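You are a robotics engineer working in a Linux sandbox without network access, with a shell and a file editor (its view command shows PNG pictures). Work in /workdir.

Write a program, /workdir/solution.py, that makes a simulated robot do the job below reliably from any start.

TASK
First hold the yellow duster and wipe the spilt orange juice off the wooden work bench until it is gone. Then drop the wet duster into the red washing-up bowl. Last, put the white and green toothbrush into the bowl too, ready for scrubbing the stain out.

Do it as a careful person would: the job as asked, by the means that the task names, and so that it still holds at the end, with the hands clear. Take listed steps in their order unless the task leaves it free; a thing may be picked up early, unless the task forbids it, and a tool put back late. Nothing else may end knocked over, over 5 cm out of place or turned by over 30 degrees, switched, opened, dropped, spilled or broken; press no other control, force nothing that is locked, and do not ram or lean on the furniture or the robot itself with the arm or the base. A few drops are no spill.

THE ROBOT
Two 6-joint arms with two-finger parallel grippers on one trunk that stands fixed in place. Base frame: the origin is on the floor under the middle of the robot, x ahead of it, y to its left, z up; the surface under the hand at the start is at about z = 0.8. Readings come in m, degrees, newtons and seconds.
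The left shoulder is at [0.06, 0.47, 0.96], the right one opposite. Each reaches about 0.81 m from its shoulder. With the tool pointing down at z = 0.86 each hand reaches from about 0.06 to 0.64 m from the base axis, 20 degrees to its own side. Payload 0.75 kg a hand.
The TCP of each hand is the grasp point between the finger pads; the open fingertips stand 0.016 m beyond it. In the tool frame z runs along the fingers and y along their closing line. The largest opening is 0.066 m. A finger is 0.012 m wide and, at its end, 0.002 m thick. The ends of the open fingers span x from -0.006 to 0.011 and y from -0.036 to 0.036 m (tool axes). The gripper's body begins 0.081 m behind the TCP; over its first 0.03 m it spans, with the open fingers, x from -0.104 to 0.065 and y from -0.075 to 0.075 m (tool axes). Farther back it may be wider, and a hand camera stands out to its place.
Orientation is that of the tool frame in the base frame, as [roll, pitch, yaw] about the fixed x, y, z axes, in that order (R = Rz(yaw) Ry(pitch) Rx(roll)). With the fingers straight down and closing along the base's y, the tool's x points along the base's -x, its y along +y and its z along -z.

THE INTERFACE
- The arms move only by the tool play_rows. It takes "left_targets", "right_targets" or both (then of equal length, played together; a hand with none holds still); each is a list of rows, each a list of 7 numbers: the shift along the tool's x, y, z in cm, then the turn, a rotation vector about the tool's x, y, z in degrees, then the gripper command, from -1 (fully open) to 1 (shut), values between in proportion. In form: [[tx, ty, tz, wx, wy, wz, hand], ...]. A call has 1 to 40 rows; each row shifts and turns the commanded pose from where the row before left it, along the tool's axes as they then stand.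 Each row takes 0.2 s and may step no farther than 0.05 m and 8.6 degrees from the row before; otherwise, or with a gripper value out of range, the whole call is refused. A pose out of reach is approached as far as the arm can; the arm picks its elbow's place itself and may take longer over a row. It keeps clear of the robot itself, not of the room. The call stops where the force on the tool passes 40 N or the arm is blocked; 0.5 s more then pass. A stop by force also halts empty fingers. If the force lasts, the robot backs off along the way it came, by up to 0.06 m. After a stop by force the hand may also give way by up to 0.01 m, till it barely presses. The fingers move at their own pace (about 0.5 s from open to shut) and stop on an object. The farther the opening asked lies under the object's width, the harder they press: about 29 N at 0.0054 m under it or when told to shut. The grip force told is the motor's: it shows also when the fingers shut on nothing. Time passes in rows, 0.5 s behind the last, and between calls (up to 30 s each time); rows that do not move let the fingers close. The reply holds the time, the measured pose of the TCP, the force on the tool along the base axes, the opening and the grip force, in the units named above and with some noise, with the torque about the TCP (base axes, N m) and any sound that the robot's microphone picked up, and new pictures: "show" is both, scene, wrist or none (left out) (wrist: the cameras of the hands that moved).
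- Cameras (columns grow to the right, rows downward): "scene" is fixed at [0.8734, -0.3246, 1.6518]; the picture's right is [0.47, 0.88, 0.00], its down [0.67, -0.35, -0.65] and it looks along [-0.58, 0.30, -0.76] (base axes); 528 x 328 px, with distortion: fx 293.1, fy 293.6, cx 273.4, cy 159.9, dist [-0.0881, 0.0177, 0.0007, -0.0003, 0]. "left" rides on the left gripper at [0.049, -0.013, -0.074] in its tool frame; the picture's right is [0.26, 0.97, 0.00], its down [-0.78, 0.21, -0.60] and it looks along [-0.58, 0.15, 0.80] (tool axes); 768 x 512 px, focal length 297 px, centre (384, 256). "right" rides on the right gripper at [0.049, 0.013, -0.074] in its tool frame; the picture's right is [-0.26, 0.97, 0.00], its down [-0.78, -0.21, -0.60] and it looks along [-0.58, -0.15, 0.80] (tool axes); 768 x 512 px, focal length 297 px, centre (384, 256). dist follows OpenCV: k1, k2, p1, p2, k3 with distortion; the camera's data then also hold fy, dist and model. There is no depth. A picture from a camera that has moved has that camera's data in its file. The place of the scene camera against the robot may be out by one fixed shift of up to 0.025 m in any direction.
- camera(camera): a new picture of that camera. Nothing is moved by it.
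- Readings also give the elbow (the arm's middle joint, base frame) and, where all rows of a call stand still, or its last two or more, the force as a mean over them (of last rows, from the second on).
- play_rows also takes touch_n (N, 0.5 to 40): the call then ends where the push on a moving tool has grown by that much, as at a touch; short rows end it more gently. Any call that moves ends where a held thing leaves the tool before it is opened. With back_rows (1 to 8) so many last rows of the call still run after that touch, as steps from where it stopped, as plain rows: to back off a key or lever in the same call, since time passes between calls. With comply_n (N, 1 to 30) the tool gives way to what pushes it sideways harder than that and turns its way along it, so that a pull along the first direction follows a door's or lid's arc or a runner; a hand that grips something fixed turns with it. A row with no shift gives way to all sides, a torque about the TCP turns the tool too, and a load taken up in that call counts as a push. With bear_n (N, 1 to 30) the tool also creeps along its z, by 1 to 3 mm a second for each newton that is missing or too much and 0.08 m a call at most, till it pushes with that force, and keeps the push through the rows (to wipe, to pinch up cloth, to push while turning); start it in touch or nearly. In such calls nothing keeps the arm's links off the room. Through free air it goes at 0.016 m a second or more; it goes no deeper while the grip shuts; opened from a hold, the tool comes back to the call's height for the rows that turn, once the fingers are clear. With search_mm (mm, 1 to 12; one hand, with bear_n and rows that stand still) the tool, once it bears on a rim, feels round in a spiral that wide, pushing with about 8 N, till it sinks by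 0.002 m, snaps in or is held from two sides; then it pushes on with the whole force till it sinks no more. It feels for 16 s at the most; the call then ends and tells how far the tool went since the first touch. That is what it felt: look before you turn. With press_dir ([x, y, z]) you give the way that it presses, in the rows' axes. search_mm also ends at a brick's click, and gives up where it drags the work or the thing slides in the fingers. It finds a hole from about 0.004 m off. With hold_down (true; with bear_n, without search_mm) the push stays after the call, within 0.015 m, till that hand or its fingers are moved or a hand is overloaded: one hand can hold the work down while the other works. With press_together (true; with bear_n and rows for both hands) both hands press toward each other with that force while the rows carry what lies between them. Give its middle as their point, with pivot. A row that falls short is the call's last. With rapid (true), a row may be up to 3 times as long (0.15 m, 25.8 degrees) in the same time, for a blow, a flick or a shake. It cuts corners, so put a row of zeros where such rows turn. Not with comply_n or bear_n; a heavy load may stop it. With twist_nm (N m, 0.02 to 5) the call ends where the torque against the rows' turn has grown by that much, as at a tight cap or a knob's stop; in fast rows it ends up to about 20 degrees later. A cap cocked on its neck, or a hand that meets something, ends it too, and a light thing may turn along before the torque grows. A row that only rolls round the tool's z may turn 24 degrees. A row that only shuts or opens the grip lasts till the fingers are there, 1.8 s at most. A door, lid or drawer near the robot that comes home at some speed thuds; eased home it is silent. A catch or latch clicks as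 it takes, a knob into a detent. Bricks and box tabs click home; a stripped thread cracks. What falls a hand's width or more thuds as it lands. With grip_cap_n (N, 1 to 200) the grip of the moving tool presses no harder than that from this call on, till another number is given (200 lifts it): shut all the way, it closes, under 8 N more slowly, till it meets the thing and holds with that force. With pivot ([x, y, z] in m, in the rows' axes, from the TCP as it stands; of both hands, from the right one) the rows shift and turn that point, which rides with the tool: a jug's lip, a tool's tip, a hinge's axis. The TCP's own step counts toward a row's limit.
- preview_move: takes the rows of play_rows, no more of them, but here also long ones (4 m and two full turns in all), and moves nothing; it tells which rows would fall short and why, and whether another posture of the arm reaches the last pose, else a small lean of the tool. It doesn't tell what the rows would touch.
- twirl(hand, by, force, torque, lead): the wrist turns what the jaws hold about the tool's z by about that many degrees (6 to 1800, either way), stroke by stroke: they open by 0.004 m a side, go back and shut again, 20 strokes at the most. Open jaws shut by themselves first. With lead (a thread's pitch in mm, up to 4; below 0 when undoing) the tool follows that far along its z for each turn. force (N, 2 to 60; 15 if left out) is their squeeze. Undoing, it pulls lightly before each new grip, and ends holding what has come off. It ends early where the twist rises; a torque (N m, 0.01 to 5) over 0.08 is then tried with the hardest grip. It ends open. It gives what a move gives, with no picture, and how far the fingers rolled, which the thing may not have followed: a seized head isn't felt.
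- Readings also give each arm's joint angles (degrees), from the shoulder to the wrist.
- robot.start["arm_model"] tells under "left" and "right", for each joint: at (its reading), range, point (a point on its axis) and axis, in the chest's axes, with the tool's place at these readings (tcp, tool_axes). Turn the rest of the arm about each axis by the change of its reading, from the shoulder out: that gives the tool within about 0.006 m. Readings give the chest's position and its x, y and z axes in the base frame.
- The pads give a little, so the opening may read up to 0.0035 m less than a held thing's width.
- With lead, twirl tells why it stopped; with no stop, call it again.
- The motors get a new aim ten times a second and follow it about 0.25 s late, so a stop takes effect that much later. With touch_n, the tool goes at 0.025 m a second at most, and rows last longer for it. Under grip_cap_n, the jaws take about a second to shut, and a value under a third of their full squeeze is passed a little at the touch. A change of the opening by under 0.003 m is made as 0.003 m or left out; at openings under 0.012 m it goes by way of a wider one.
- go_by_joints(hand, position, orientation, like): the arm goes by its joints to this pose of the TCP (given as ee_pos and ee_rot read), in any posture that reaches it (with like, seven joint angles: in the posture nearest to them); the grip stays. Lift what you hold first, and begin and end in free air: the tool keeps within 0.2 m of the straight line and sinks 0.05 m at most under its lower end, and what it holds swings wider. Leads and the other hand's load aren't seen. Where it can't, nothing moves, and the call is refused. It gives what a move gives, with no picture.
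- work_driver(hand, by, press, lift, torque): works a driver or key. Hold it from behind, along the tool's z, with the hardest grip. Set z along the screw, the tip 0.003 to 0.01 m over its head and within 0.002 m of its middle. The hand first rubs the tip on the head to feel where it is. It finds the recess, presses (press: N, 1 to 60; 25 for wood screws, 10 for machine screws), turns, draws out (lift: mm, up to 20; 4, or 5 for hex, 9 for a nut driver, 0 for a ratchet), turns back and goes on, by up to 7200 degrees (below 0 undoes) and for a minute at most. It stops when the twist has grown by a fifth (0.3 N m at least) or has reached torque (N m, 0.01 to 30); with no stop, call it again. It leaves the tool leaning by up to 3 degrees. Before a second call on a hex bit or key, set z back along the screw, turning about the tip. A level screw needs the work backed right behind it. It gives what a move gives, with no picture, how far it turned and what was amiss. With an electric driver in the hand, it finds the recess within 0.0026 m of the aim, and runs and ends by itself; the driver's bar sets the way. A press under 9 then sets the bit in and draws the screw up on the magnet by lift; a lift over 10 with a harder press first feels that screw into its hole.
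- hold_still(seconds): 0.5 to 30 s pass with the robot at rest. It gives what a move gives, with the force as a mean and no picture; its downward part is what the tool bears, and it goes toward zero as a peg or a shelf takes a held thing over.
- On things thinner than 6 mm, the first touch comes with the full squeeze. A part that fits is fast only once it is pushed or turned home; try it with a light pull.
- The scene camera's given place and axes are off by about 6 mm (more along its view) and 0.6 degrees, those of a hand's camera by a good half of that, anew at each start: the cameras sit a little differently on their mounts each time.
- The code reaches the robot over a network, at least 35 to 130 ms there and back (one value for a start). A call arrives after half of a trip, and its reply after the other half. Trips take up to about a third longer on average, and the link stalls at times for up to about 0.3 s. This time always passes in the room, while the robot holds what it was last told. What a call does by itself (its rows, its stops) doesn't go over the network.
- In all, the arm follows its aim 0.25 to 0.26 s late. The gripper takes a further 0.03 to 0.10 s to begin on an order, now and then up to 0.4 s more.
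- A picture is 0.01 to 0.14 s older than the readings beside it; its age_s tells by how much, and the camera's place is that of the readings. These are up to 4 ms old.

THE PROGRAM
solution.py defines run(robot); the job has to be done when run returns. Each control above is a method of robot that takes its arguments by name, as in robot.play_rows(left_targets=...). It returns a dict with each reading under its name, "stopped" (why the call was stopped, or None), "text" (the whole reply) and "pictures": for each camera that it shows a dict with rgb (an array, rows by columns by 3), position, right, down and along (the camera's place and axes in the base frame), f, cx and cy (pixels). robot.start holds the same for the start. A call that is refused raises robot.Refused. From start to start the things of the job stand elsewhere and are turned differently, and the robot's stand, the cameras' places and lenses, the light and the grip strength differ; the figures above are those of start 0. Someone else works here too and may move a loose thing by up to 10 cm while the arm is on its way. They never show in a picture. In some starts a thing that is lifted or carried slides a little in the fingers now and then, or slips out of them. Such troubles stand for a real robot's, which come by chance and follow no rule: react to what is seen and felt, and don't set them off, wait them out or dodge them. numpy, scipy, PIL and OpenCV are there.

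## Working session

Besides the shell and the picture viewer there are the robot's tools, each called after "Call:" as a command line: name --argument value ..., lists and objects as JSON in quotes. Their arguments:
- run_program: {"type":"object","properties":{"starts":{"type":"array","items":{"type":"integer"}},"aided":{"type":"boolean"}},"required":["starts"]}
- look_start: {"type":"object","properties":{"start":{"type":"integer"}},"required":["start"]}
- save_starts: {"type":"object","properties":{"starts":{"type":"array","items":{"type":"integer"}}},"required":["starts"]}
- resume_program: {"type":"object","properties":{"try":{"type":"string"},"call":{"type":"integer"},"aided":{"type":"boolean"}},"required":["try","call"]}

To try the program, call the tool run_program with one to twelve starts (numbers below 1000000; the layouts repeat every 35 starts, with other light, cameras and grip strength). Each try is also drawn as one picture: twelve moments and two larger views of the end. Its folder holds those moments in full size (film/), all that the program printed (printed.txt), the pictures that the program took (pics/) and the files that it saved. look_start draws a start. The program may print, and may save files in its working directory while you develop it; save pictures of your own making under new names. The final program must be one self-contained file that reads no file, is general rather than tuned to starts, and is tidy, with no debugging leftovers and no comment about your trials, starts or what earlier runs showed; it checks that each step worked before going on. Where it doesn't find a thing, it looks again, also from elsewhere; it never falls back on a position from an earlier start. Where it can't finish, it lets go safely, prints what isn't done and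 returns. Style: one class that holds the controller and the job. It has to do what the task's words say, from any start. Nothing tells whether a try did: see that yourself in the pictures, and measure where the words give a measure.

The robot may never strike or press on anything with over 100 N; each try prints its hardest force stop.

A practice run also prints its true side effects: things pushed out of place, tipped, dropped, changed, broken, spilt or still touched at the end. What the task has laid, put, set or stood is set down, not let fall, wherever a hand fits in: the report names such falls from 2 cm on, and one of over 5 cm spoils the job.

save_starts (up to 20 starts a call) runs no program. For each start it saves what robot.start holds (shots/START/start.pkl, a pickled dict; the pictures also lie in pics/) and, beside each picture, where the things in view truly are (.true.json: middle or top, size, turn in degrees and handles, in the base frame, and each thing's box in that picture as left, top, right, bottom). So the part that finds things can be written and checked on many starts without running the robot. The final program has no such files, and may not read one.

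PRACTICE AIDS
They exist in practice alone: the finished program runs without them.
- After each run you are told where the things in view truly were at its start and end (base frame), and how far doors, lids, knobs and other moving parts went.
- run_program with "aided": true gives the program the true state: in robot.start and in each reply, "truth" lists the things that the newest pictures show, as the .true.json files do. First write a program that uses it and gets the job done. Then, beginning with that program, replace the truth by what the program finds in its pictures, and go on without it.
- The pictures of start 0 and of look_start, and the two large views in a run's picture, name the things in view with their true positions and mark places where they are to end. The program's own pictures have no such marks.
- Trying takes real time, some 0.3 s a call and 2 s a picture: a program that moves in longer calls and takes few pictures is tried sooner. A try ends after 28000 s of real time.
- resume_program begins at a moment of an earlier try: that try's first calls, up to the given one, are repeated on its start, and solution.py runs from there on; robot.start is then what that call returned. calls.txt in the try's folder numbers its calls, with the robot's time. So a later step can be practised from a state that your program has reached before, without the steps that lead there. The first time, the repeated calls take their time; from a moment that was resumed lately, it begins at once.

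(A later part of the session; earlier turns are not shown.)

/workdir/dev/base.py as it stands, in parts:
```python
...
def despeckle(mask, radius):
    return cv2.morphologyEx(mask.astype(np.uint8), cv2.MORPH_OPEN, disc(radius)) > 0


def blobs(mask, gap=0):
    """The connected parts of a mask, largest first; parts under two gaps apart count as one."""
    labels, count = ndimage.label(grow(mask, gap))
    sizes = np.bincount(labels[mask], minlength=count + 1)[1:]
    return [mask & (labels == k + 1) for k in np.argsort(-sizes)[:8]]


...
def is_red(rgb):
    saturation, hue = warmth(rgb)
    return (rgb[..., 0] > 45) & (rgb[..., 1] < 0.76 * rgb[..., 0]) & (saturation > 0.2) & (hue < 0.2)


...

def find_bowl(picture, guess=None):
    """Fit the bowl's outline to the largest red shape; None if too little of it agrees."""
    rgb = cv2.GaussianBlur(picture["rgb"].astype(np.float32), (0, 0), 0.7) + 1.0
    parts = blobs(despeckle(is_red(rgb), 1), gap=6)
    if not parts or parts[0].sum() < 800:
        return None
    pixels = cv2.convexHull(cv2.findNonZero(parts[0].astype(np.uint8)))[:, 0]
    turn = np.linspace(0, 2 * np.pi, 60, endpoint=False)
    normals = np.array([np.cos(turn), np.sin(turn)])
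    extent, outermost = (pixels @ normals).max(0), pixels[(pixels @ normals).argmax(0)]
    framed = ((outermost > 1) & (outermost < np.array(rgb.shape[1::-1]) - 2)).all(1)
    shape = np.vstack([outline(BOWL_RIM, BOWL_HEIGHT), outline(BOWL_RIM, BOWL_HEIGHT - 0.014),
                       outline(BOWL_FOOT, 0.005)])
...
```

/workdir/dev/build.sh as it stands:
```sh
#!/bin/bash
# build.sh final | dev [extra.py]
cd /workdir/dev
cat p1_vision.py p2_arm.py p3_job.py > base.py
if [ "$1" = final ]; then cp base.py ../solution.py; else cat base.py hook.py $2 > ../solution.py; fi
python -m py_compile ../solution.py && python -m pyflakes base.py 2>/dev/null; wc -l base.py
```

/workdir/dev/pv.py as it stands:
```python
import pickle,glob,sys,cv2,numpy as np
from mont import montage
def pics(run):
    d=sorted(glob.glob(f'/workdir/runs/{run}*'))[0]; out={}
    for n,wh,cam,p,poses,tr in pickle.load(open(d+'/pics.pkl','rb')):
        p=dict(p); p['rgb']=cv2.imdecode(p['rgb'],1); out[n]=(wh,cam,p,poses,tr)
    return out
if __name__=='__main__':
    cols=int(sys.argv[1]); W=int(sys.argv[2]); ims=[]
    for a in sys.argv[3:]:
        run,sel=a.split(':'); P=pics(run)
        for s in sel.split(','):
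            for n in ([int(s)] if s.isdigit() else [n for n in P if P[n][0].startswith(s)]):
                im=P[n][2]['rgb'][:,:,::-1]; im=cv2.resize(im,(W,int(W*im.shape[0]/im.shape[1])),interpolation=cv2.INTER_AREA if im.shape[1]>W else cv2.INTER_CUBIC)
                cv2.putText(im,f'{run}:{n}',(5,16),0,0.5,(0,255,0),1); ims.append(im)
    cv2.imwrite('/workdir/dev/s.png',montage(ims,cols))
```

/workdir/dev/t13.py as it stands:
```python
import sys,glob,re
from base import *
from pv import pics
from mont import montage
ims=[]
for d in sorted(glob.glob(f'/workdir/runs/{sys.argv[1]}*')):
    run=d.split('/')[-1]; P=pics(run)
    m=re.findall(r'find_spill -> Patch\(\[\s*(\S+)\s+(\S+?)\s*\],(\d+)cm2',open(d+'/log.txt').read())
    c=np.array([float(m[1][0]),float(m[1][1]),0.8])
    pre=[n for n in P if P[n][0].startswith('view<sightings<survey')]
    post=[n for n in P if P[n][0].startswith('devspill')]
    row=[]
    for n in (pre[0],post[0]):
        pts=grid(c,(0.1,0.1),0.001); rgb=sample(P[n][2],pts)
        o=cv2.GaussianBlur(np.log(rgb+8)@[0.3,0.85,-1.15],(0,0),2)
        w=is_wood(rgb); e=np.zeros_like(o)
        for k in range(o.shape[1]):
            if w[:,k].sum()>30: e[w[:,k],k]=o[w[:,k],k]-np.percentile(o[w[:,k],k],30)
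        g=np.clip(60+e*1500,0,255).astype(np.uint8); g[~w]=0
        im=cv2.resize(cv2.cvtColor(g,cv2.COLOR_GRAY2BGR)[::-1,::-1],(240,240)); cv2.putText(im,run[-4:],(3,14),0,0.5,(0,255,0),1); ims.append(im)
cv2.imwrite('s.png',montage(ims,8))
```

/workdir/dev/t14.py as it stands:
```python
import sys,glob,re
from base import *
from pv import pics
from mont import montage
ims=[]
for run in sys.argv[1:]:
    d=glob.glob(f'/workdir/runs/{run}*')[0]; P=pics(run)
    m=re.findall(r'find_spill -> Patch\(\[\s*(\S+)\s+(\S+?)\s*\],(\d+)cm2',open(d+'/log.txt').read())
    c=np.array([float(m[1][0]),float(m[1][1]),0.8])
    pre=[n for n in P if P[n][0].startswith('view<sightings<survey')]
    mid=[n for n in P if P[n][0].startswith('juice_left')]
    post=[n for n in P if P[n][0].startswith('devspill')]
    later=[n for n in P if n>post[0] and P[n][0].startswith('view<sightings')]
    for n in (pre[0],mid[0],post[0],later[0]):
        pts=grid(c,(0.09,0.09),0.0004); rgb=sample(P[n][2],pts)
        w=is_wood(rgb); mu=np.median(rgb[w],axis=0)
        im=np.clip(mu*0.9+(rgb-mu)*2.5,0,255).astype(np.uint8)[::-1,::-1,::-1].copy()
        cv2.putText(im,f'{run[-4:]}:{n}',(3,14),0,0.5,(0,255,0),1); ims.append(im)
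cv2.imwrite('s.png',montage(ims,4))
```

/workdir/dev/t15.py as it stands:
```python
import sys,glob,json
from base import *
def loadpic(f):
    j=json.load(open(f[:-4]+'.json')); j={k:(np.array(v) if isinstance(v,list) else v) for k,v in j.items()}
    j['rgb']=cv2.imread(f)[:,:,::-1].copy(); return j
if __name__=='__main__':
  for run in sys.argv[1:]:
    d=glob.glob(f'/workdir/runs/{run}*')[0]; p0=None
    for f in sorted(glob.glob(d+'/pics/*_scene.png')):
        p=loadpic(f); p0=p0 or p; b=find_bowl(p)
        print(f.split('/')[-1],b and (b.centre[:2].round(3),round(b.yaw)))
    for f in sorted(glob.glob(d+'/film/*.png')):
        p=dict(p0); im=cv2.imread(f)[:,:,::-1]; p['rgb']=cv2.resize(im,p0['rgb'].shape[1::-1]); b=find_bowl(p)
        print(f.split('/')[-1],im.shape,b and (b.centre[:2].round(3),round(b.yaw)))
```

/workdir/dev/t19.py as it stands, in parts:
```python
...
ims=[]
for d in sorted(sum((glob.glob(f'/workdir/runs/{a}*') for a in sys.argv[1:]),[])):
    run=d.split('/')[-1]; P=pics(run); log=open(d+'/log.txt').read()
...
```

View /workdir/dev/s.png

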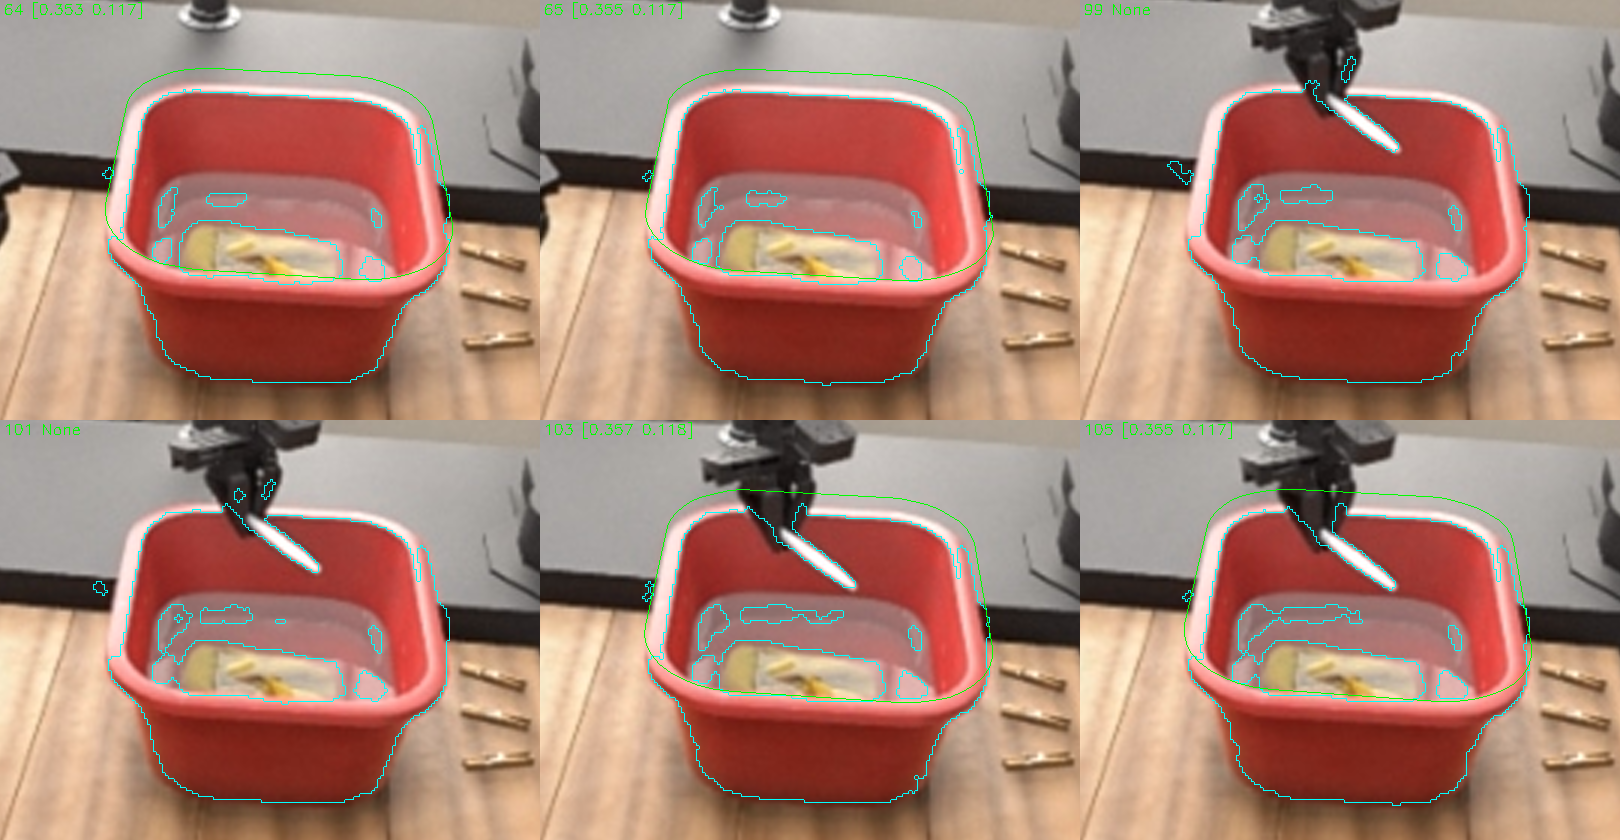

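```bash
cd /workdir/dev; cat > t21.py <<'EOF'
import sys,glob,inspect,pickle
from base import *
from t15 import loadpic
src=inspect.getsource(find_bowl)
new=src.replace('def find_bowl','def fb2').replace("""    parts = blobs(despeckle(is_red(rgb), 1), gap=6)
""","""    red = np.zeros(rgb.shape[:2], bool)
    for part in blobs(despeckle(is_red(rgb), 1)):
        red |= part & (part.sum() > 80)
    parts = blobs(red, gap=6)
""")
exec(new)
out=[]
for d in sorted(sum((glob.glob(f'/workdir/runs/{a}*') for a in sys.argv[2:]),[])):
    if '1147' in d: continue
    R=[]; g=None
    for f in sorted(glob.glob(d+'/pics/*_scene.png')):
        p=loadpic(f); a=find_bowl(p,g); b=fb2(p,g); g=g or b
        R.append([x.centre[:2] if x else [np.nan]*2 for x in (a,b)])
    R=np.array(R,float); dev=np.linalg.norm(R-np.nanmedian(R,axis=0),axis=-1)
    out.append((d[-9:],dev))
    if np.nanmax(dev)>0.009 or np.isnan(dev[0]).any(): print(d[-9:],'old',np.round(dev[:,0]*1000),'new',np.round(dev[:,1]*1000),flush=True)
D=np.vstack([o[1] for o in out]); print(len(D),'none',np.isnan(D).sum(0),'p95',np.nanpercentile(D,95,axis=0).round(4),'max',np.nanmax(D,0).round(4))
EOF
(python t21.py x 027 022 018 > o1.txt & python t21.py x 023 021 012 > o2.txt; wait); cat o1.txt o2.txt
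```

```text
start1036 old [6. 5. 5. 5. 1. 3. 3. 1. 8. 3. 6. 9. 4.] new [1. 0. 0. 1. 0. 2. 0. 1. 0. 1. 0. 1. 9.]
start1045 old [ 4.  3.  3.  4.  1.  8.  0.  5. 12.  5. 10.] new [1. 1. 1. 1. 2. 2. 1. 0. 0. 1. 3.]
start1089 old [ 1.  1.  2. 12.  0.  1.  6.  0.  5.  5.  1.] new [ 1.  1.  2. 12.  0.  1.  6.  0.  5.  5.  1.]
start1091 old [ 1.  1.  1.  1.  0.  0.  1. 10.  2.  0.  2.  2.] new [0. 1. 0. 0. 0. 0. 0. 3. 0. 0. 0. 0.]
start1098 old [ 0.  2.  5.  2.  2.  0.  1.  2. 30.  5.  6.] new [ 0.  2.  5.  2.  2.  0.  1.  2. 10.  5.  6.]
start1155 old [ 7.  7.  8. 10.  6.  1.  0.  5.  0.  2. 30. 27.  2. 14.  9.] new [0. 0. 0. 2. 1. 3. 2. 3. 2. 3. 1. 1. 1. 2. 0.]
start1173 old [1. 1. 0. 2. 0. 3. 0. 2. 9. 5. 9. 5. 2.] new [ 1.  1.  0.  1.  0.  3.  1.  2. 10.  9.  9. 11. 10.]
378 none [0 0] p95 [0.0064 0.0035] max [0.0303 0.0117]
343 none [0 0] p95 [0.0028 0.0028] max [0.0064 0.0064]
```

```bash
cd /workdir/dev; python - <<'EOF'
s=open('p1_vision.py').read()
old='''    parts = blobs(despeckle(is_red(rgb), 1), gap=6)
'''
new='''    red = np.zeros(rgb.shape[:2], bool)
    for part in blobs(despeckle(is_red(rgb), 1)):
        red |= part & (part.sum() > 80)     # smaller specks are reflections on other things
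    parts = blobs(red, gap=6)
'''
assert old in s
open('p1_vision.py','w').write(s.replace(old,new))
EOF
./build.sh final; awk 'length>115{print FILENAME": "FNR": "length}' ../solution.py; md5sum ../solution.py
for d in ../runs/027*/log.txt; do echo $(basename $(dirname $d)) $(grep -o "find_offered_brush -> .*" $d | cut -c23-) $(awk '/grip<.*hand_over.* L2/{f=1} f&&/ L[0-9]+b? t/{match($0,/ w[0-9.]+/); printf "%s",substr($0,RSTART,RLENGTH)}' $d | cut -c1-24); done; python t13.py 027
```

```text
1234 base.py
c87c93b9949a1e904153ec02ad7063e2  ../solution.py
027_start1155 [-0.008 0.015 -0.003] w13.0 w8.5 w8.5 w8.5 w8
027_start1162 [-0.008 -0.013 0.001] w13.7 w11.0 w11.0 w11.0
027_start1167 [-0.031 -0.03 0.008] [-0.039 -0.013 0.013] w9.2 w8.9 w8.9 w8.9 w8.
027_start1169 [-0.008 -0.005 0.001] w13.7 w10.8 w10.2 w10.0
027_start1171 [-0.008 -0.005 0.001] w12.2 w7.6 w6.3 w6.3 w6
027_start1172 [-0.008 -0. -0.003] w11.6 w11.2 w7.3 w7.3 w
027_start1173 [-0.008 -0.013 0.001] w12.5 w12.0 w12.0 w12.0
027_start1176 [-0.015 -0.015 0.014] w11.7 w11.7 w11.7 w11.7
027_start1178 [ 0.008 0.023 -0.013] w14.6 w14.3 w14.3 w10.9
027_start1179 [-0. -0.002 -0.004] w11.2 w8.4 w8.4 w8.4 w8
027_start1183 [ 0.008 -0.005 0.007] w11.5 w11.5 w11.5 w11.5
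027_start1186
```

View /workdir/dev/s.png

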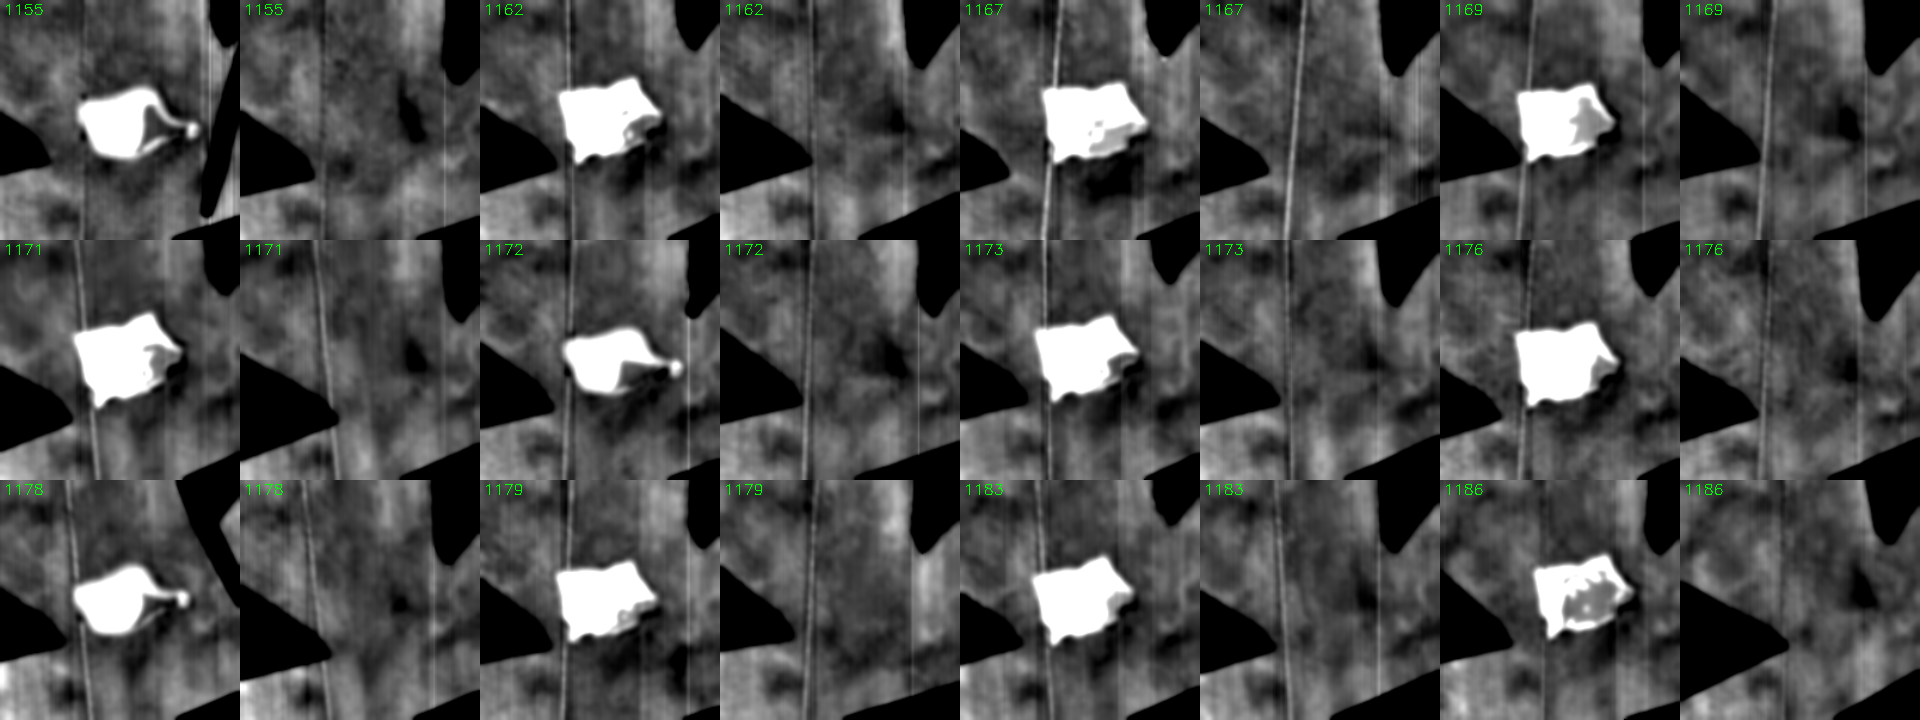

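```bash
cd /workdir/dev; python t14.py 027_start1186 027_start1155
```

```text
(no output)
```

View /workdir/dev/s.png

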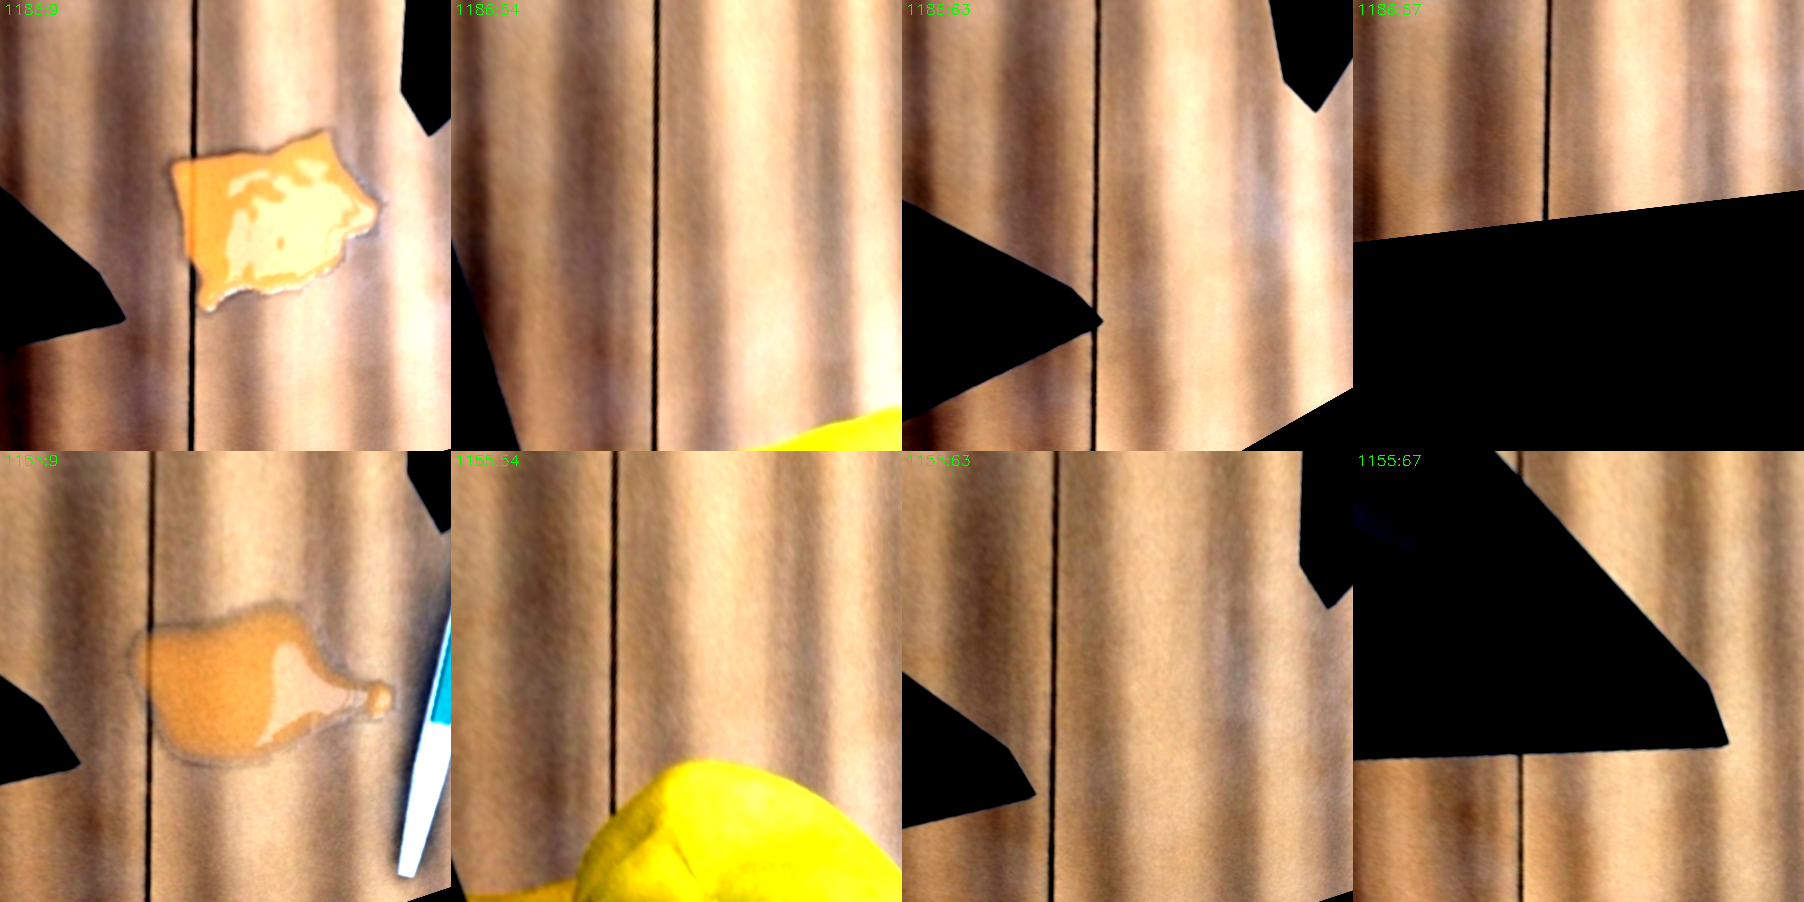

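Call:
run_program --starts '[1190,1193,1196,1197,1199,1203,1207,1209,1213,1215,1216,1219]'

```text
start 1190: the program ran to its end; ended at 166 s after 106 calls; force stops 0; side effects: none; picture: runs/028_start1190/film.png
truly, at the start (base frame, m): yellow duster middle [0.291, -0.143, 0.814], its own corners [[0.394, -0.111, 0.802], [0.368, -0.18, 0.81], [0.176, -0.209, 0.788], [0.276, -0.047, 0.801]], 32% lying open; washing up bowl middle [0.36, 0.116, 0.875], turned -177.0 degrees; old toothbrush middle [0.536, -0.24, 0.808], turned -11.0 degrees; clothes peg middle [0.27, 0.36, 0.805], turned -111.0 degrees; clothes peg middle [0.34, 0.356, 0.805], turned -103.0 degrees; clothes peg middle [0.41, 0.352, 0.805], turned -75.0 degrees
truly, at the end (base frame, m): yellow duster middle [0.372, 0.11, 0.826], its own corners [[0.405, 0.086, 0.805], [0.383, 0.113, 0.809], [0.341, 0.082, 0.805], [0.37, 0.201, 0.816]], 26% lying open; washing up bowl middle [0.36, 0.116, 0.875], turned -177.0 degrees; old toothbrush middle [0.346, 0.126, 0.851], turned -136.0 degrees
truly, parts that move: left bench drawer slides from 0 (shut) to 320 (open) mm: 0 at the start, 0 to 0 on the way, 0 at the end
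Done: wipe up the juice
Done: drop the duster into the bowl
Done: put the toothbrush into the bowl

start 1193: the program ran to its end; ended at 174 s after 115 calls; force stops 1, the hardest at 40 N; side effects: none; picture: runs/028_start1193/film.png
truly, at the start (base frame, m): yellow duster middle [0.391, -0.093, 0.814], its own corners [[0.494, -0.061, 0.802], [0.468, -0.13, 0.81], [0.276, -0.159, 0.788], [0.376, 0.003, 0.801]], 32% lying open; washing up bowl middle [0.548, 0.175, 0.875], turned -179.0 degrees; old toothbrush middle [0.699, -0.198, 0.808], turned -1.0 degrees; clothes peg middle [0.37, 0.41, 0.805], turned -111.0 degrees; clothes peg middle [0.44, 0.406, 0.805], turned -103.0 degrees
truly, at the end (base frame, m): yellow duster middle [0.544, 0.137, 0.824], its own corners [[0.598, 0.108, 0.805], [0.537, 0.138, 0.805], [0.494, 0.055, 0.807], [0.553, 0.2, 0.816]], 23% lying open; washing up bowl middle [0.548, 0.175, 0.875], turned -179.0 degrees; old toothbrush middle [0.552, 0.178, 0.851], turned 179.0 degrees; clothes peg middle [0.37, 0.41, 0.805], turned -111.0 degrees; clothes peg middle [0.44, 0.406, 0.805], turned -103.0 degrees
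truly, parts that move: left bench drawer slides from 0 (shut) to 320 (open) mm: 0 at the start, 0 to 0 on the way, 0 at the end; middle bench drawer slides from 0 (shut) to 320 (open) mm: 0 at the start, 0 to 0 on the way, 0 at the end
Done: wipe up the juice
Done: drop the duster into the bowl
Done: put the toothbrush into the bowl

start 1196: the program ran to its end; ended at 201 s after 134 calls; force stops 0; side effects: none; picture: runs/028_start1196/film.png
truly, at the start (base frame, m): yellow duster middle [0.341, -0.093, 0.814], its own corners [[0.444, -0.061, 0.802], [0.418, -0.13, 0.81], [0.226, -0.159, 0.788], [0.326, 0.003, 0.801]], 32% lying open; washing up bowl middle [0.476, 0.184, 0.875], turned 1.0 degrees; old toothbrush middle [0.677, -0.163, 0.808], turned -83.0 degrees; clothes peg middle [0.32, 0.41, 0.805], turned -111.0 degrees
truly, at the end (base frame, m): yellow duster middle [0.462, 0.145, 0.822], its own corners [[0.54, 0.151, 0.806], [0.497, 0.129, 0.815], [0.479, 0.107, 0.809], [0.436, 0.253, 0.818]], 24% lying open; washing up bowl middle [0.476, 0.184, 0.875], turned 1.0 degrees; old toothbrush middle [0.475, 0.174, 0.851], turned -4.0 degrees
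truly, parts that move: left bench drawer slides from 0 (shut) to 320 (open) mm: 0 at the start, 0 to 0 on the way, 0 at the end; middle bench drawer slides from 0 (shut) to 320 (open) mm: 0 at the start, 0 to 0 on the way, 0 at the end
Done: wipe up the juice
Done: drop the duster into the bowl
Done: put the toothbrush into the bowl

start 1197: the program ran to its end; ended at 179 s after 110 calls; force stops 0; side effects: none; picture: runs/028_start1197/film.png
truly, at the start (base frame, m): yellow duster middle [0.291, -0.093, 0.814], its own corners [[0.394, -0.061, 0.802], [0.368, -0.13, 0.81], [0.176, -0.159, 0.788], [0.276, 0.003, 0.801]], 32% lying open; washing up bowl middle [0.42, 0.17, 0.875], turned -90.0 degrees; old toothbrush middle [0.485, -0.226, 0.808], turned 15.0 degrees; clothes peg middle [0.27, 0.41, 0.805], turned -111.0 degrees
truly, at the end (base frame, m): yellow duster middle [0.399, 0.187, 0.824], its own corners [[0.499, 0.166, 0.837], [0.404, 0.125, 0.807], [0.327, 0.098, 0.815], [0.36, 0.284, 0.806]], 28% lying open; washing up bowl middle [0.42, 0.17, 0.875], turned -90.0 degrees; old toothbrush middle [0.435, 0.154, 0.852], turned 129.0 degrees; clothes peg middle [0.27, 0.41, 0.805], turned -111.0 degrees; clothes peg middle [0.34, 0.406, 0.805], turned -103.0 degrees; clothes peg middle [0.41, 0.402, 0.805], turned -75.0 degrees
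truly, parts that move: left bench drawer slides from 0 (shut) to 320 (open) mm: 0 at the start, 0 to 0 on the way, 0 at the end
Done: wipe up the juice
Done: drop the duster into the bowl
Done: put the toothbrush into the bowl

start 1199: the program ran to its end; ended at 165 s after 108 calls; force stops 0; side effects: none; picture: runs/028_start1199/film.png
truly, at the start (base frame, m): yellow duster middle [0.391, -0.093, 0.814], its own corners [[0.494, -0.061, 0.802], [0.468, -0.13, 0.81], [0.276, -0.159, 0.788], [0.376, 0.003, 0.801]], 32% lying open; washing up bowl middle [0.52, 0.17, 0.875], turned -90.0 degrees; old toothbrush middle [0.649, -0.175, 0.808], turned -3.0 degrees; clothes peg middle [0.37, 0.41, 0.805], turned -111.0 degrees; clothes peg middle [0.44, 0.406, 0.805], turned -103.0 degrees
truly, at the end (base frame, m): yellow duster middle [0.503, 0.14, 0.825], its own corners [[0.541, 0.255, 0.818], [0.519, 0.128, 0.808], [0.463, 0.087, 0.805], [0.509, 0.183, 0.81]], 26% lying open; washing up bowl middle [0.52, 0.17, 0.875], turned -90.0 degrees; old toothbrush middle [0.549, 0.192, 0.851], turned 121.0 degrees
truly, parts that move: left bench drawer slides from 0 (shut) to 320 (open) mm: 0 at the start, 0 to 0 on the way, 0 at the end; middle bench drawer slides from 0 (shut) to 320 (open) mm: 0 at the start, 0 to 0 on the way, 0 at the end
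Done: wipe up the juice
Done: drop the duster into the bowl
Done: put the toothbrush into the bowl

start 1203: the program ran to its end; ended at 181 s after 118 calls; force stops 0; side effects: none; picture: runs/028_start1203/film.png
truly, at the start (base frame, m): yellow duster middle [0.291, -0.043, 0.814], its own corners [[0.394, -0.011, 0.802], [0.368, -0.08, 0.81], [0.176, -0.109, 0.788], [0.276, 0.053, 0.801]], 32% lying open; washing up bowl middle [0.42, 0.22, 0.875], turned -90.0 degrees; old toothbrush middle [0.66, -0.145, 0.808], turned -1.0 degrees; clothes peg middle [0.27, 0.46, 0.805], turned -111.0 degrees
truly, at the end (base frame, m): yellow duster middle [0.404, 0.233, 0.822], its own corners [[0.462, 0.192, 0.805], [0.406, 0.147, 0.812], [0.328, 0.149, 0.829], [0.337, 0.314, 0.805]], 27% lying open; washing up bowl middle [0.42, 0.22, 0.875], turned -90.0 degrees; old toothbrush middle [0.437, 0.227, 0.851], turned 116.0 degrees
truly, parts that move: left bench drawer slides from 0 (shut) to 320 (open) mm: 0 at the start, 0 to 0 on the way, 0 at the end; middle bench drawer slides from 0 (shut) to 320 (open) mm: 0 at the start, 0 to 0 on the way, 0 at the end
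Done: wipe up the juice
Done: drop the duster into the bowl
Done: put the toothbrush into the bowl

start 1207: the program ran to its end; ended at 168 s after 107 calls; force stops 0; side effects: none; picture: runs/028_start1207/film.png
truly, at the start (base frame, m): yellow duster middle [0.291, -0.143, 0.814], its own corners [[0.394, -0.111, 0.802], [0.368, -0.18, 0.81], [0.176, -0.209, 0.788], [0.276, -0.047, 0.801]], 32% lying open; washing up bowl middle [0.42, 0.12, 0.875], turned -90.0 degrees; old toothbrush middle [0.637, -0.265, 0.808], turned -29.0 degrees; clothes peg middle [0.27, 0.36, 0.805], turned -111.0 degrees; clothes peg middle [0.34, 0.356, 0.805], turned -103.0 degrees
truly, at the end (base frame, m): yellow duster middle [0.433, 0.144, 0.822], its own corners [[0.48, 0.091, 0.844], [0.439, 0.072, 0.806], [0.349, 0.077, 0.808], [0.418, 0.254, 0.807]], 29% lying open; washing up bowl middle [0.42, 0.12, 0.875], turned -90.0 degrees; old toothbrush middle [0.447, 0.113, 0.851], turned 119.0 degrees; clothes peg middle [0.27, 0.36, 0.805], turned -111.0 degrees; clothes peg middle [0.34, 0.356, 0.805], turned -103.0 degrees; clothes peg middle [0.41, 0.352, 0.805], turned -75.0 degrees
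truly, parts that move: left bench drawer slides from 0 (shut) to 320 (open) mm: 0 at the start, 0 to 0 on the way, 0 at the end; middle bench drawer slides from 0 (shut) to 320 (open) mm: 0 at the start, 0 to 0 on the way, 0 at the end
Done: wipe up the juice
Done: drop the duster into the bowl
Done: put the toothbrush into the bowl

start 1209: the program ran to its end; ended at 173 s after 107 calls; force stops 0; side effects: none; picture: runs/028_start1209/film.png
truly, at the start (base frame, m): yellow duster middle [0.291, -0.043, 0.814], its own corners [[0.394, -0.011, 0.802], [0.368, -0.08, 0.81], [0.176, -0.109, 0.788], [0.276, 0.053, 0.801]], 32% lying open; washing up bowl middle [0.42, 0.22, 0.875], turned -90.0 degrees; old toothbrush middle [0.602, -0.064, 0.808], turned -94.0 degrees; clothes peg middle [0.27, 0.46, 0.805], turned -111.0 degrees; clothes peg middle [0.34, 0.456, 0.805], turned -103.0 degrees; clothes peg middle [0.41, 0.452, 0.805], turned -75.0 degrees
truly, at the end (base frame, m): yellow duster middle [0.402, 0.227, 0.824], its own corners [[0.453, 0.225, 0.805], [0.437, 0.213, 0.806], [0.331, 0.157, 0.81], [0.327, 0.293, 0.806]], 21% lying open; washing up bowl middle [0.42, 0.22, 0.875], turned -90.0 degrees; old toothbrush middle [0.436, 0.208, 0.851], turned -68.0 degrees; clothes peg middle [0.27, 0.46, 0.805], turned -111.0 degrees; clothes peg middle [0.34, 0.456, 0.805], turned -103.0 degrees; clothes peg middle [0.41, 0.452, 0.805], turned -75.0 degrees
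truly, parts that move: middle bench drawer slides from 0 (shut) to 320 (open) mm: 0 at the start, 0 to 0 on the way, 0 at the end
Done: wipe up the juice
Done: drop the duster into the bowl
Done: put the toothbrush into the bowl

start 1213: the program ran to its end; ended at 166 s after 110 calls; force stops 0; side effects: none; picture: runs/028_start1213/film.png
truly, at the start (base frame, m): yellow duster middle [0.291, -0.093, 0.814], its own corners [[0.394, -0.061, 0.802], [0.368, -0.13, 0.81], [0.176, -0.159, 0.788], [0.276, 0.003, 0.801]], 32% lying open; washing up bowl middle [0.42, 0.17, 0.875], turned -90.0 degrees; old toothbrush middle [0.525, -0.202, 0.808], turned -158.0 degrees; clothes peg middle [0.27, 0.41, 0.805], turned -111.0 degrees
truly, at the end (base frame, m): yellow duster middle [0.427, 0.152, 0.822], its own corners [[0.479, 0.118, 0.819], [0.42, 0.142, 0.808], [0.372, 0.118, 0.805], [0.402, 0.242, 0.81]], 23% lying open; washing up bowl middle [0.42, 0.17, 0.875], turned -90.0 degrees; old toothbrush middle [0.409, 0.164, 0.851], turned -120.0 degrees
truly, parts that move: left bench drawer slides from 0 (shut) to 320 (open) mm: 0 at the start, 0 to 0 on the way, 0 at the end; middle bench drawer slides from 0 (shut) to 320 (open) mm: 0 at the start, 0 to 0 on the way, 0 at the end
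Done: wipe up the juice
Done: drop the duster into the bowl
Done: put the toothbrush into the bowl

start 1215: the program ran to its end; ended at 162 s after 109 calls; force stops 0; side effects: none; picture: runs/028_start1215/film.png
truly, at the start (base frame, m): yellow duster middle [0.291, 0.507, 0.814], its own corners [[0.394, 0.539, 0.802], [0.368, 0.47, 0.81], [0.176, 0.441, 0.788], [0.276, 0.603, 0.801]], 32% lying open; washing up bowl middle [0.42, 0.77, 0.875], turned -90.0 degrees; old toothbrush middle [0.634, 0.498, 0.808], turned -75.0 degrees
truly, at the end (base frame, m): yellow duster middle [0.424, 0.777, 0.821], its own corners [[0.484, 0.77, 0.806], [0.414, 0.766, 0.809], [0.418, 0.732, 0.805], [0.422, 0.816, 0.81]], 19% lying open; washing up bowl middle [0.42, 0.77, 0.875], turned -90.0 degrees; old toothbrush middle [0.44, 0.786, 0.851], turned 62.0 degrees
truly, parts that move: left bench drawer slides from 0 (shut) to 320 (open) mm: 0 at the start, 0 to 0 on the way, 0 at the end; middle bench drawer slides from 0 (shut) to 320 (open) mm: 0 at the start, 0 to 0 on the way, 0 at the end
Done: wipe up the juice
Done: drop the duster into the bowl
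Setback: the toothbrush is no longer where it was seen
Done: put the toothbrush into the bowl

start 1216: the program ran to its end; ended at 289 s after 201 calls; force stops 0; side effects: toothbrush on the floor; picture: runs/028_start1216/film.png
truly, at the start (base frame, m): yellow duster middle [0.291, -0.093, 0.814], its own corners [[0.394, -0.061, 0.802], [0.368, -0.13, 0.81], [0.176, -0.159, 0.788], [0.276, 0.003, 0.801]], 32% lying open; washing up bowl middle [0.397, 0.164, 0.875], turned -2.0 degrees; old toothbrush middle [0.645, -0.241, 0.808], turned -175.0 degrees
truly, at the end (base frame, m): yellow duster middle [0.391, 0.159, 0.828], its own corners [[0.432, 0.133, 0.807], [0.377, 0.177, 0.805], [0.363, 0.063, 0.807], [0.37, 0.247, 0.808]], 24% lying open; washing up bowl middle [0.397, 0.164, 0.875], turned -2.0 degrees; old toothbrush middle [0.421, -0.838, 0.006], turned -113.0 degrees; clothes peg middle [0.27, 0.41, 0.805], turned -111.0 degrees; clothes peg middle [0.34, 0.406, 0.805], turned -103.0 degrees; clothes peg middle [0.41, 0.402, 0.805], turned -75.0 degrees
truly, parts that move: left bench drawer slides from 0 (shut) to 320 (open) mm: 0 at the start, 0 to 0 on the way, 0 at the end; middle bench drawer slides from 0 (shut) to 320 (open) mm: 0 at the start, 0 to 0 on the way, 0 at the end
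Done: wipe up the juice
Done: drop the duster into the bowl
Setback: the toothbrush is no longer where it was seen
Setback: the toothbrush has slipped out
Setback: the toothbrush is nowhere to be seen
Setback: the toothbrush is nowhere to be seen
Setback: the toothbrush is nowhere to be seen
Setback: the toothbrush is nowhere to be seen
NOT done: put the toothbrush into the bowl

start 1219: the program ran to its end; ended at 179 s after 110 calls; force stops 0; side effects: none; picture: runs/028_start1219/film.png
truly, at the start (base frame, m): yellow duster middle [0.291, -0.143, 0.814], its own corners [[0.394, -0.111, 0.802], [0.368, -0.18, 0.81], [0.176, -0.209, 0.788], [0.276, -0.047, 0.801]], 32% lying open; washing up bowl middle [0.412, 0.131, 0.875], turned 0.0 degrees; old toothbrush middle [0.574, -0.252, 0.808], turned -177.0 degrees; clothes peg middle [0.27, 0.36, 0.805], turned -111.0 degrees; clothes peg middle [0.34, 0.356, 0.805], turned -103.0 degrees
truly, at the end (base frame, m): yellow duster middle [0.423, 0.149, 0.823], its own corners [[0.473, 0.143, 0.805], [0.433, 0.143, 0.809], [0.389, 0.102, 0.805], [0.415, 0.203, 0.806]], 25% lying open; washing up bowl middle [0.412, 0.131, 0.875], turned 0.0 degrees; old toothbrush middle [0.406, 0.124, 0.851], turned -34.0 degrees; clothes peg middle [0.27, 0.36, 0.805], turned -111.0 degrees; clothes peg middle [0.34, 0.356, 0.805], turned -103.0 degrees; clothes peg middle [0.41, 0.352, 0.805], turned -75.0 degrees
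truly, parts that move: left bench drawer slides from 0 (shut) to 320 (open) mm: 0 at the start, 0 to 0 on the way, 0 at the end; middle bench drawer slides from 0 (shut) to 320 (open) mm: 0 at the start, 0 to 0 on the way, 0 at the end
Done: wipe up the juice
Done: drop the duster into the bowl
Done: put the toothbrush into the bowl
```

```bash
cd /workdir; sed -n 60,100p runs/028_start1216/calls.txt | tr '\n' ';'; ls runs/028_start1216/pics | grep png | tr '\n' ' '
```

```text
60 99.8 s camera;61 101.6 s play_rows;62 104.0 s play_rows;63 104.1 s camera;64 104.2 s camera;65 104.7 s camera;66 109.1 s play_rows;67 109.2 s camera;68 111.1 s play_rows;69 111.2 s camera;70 112.2 s play_rows;71 112.2 s camera;72 113.1 s play_rows;73 114.0 s play_rows;74 115.0 s play_rows;75 116.6 s play_rows;76 116.7 s camera;77 117.1 s camera;78 119.7 s play_rows;79 119.8 s camera;80 121.6 s play_rows;81 121.7 s camera;82 122.7 s play_rows;83 122.8 s camera;84 123.8 s play_rows;85 124.8 s play_rows;86 126.3 s play_rows;87 127.9 s play_rows;88 128.7 s play_rows;89 128.8 s camera;90 130.0 s play_rows;91 131.4 s play_rows;92 133.0 s play_rows;93 133.8 s play_rows;94 134.8 s play_rows;95 135.9 s play_rows;96 137.3 s play_rows;97 137.4 s camera;98 137.8 s camera;99 141.3 s play_rows;100 141.4 s camera;000_left.png 000_right.png 000_scene.png 002_scene.png 003_scene.png 005_right.png 008_right.png 010_right.png 012_right.png 015_right.png 017_right.png 018_scene.png 020_right.png 023_right.png 031_scene.png 049_scene.png 068_right.png 069_scene.png 073_scene.png 076_right.png 077_scene.png 078_scene.png 080_right.png 083_right.png 085_right.png 090_scene.png 091_scene.png 093_right.png 095_right.png 097_right.png 104_right.png 113_scene.png 114_scene.png 116_right.png 118_right.png 121_right.png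 123_right.png 125_right.png 128_scene.png 129_right.png 131_right.png 134_scene.png 136_left.png 141_scene.png 142_scene.png 144_right.png 146_right.png 148_right.png 151_right.png 153_right.png 155_scene.png 156_right.png 158_right.png 160_scene.png 162_left.png 167_scene.png 168_scene.png 170_right.png 172_right.png 174_right.png 177_right.png 179_right.png 181_scene.png 182_right.png 184_right.png 186_scene.png 188_left.png 193_scene.png 194_scene.png 196_right.png 198_right.png 200_right.png 202_right.png 205_right.png 207_scene.png 208_right.png 210_right.png 212_scene.png 214_left.png 
```

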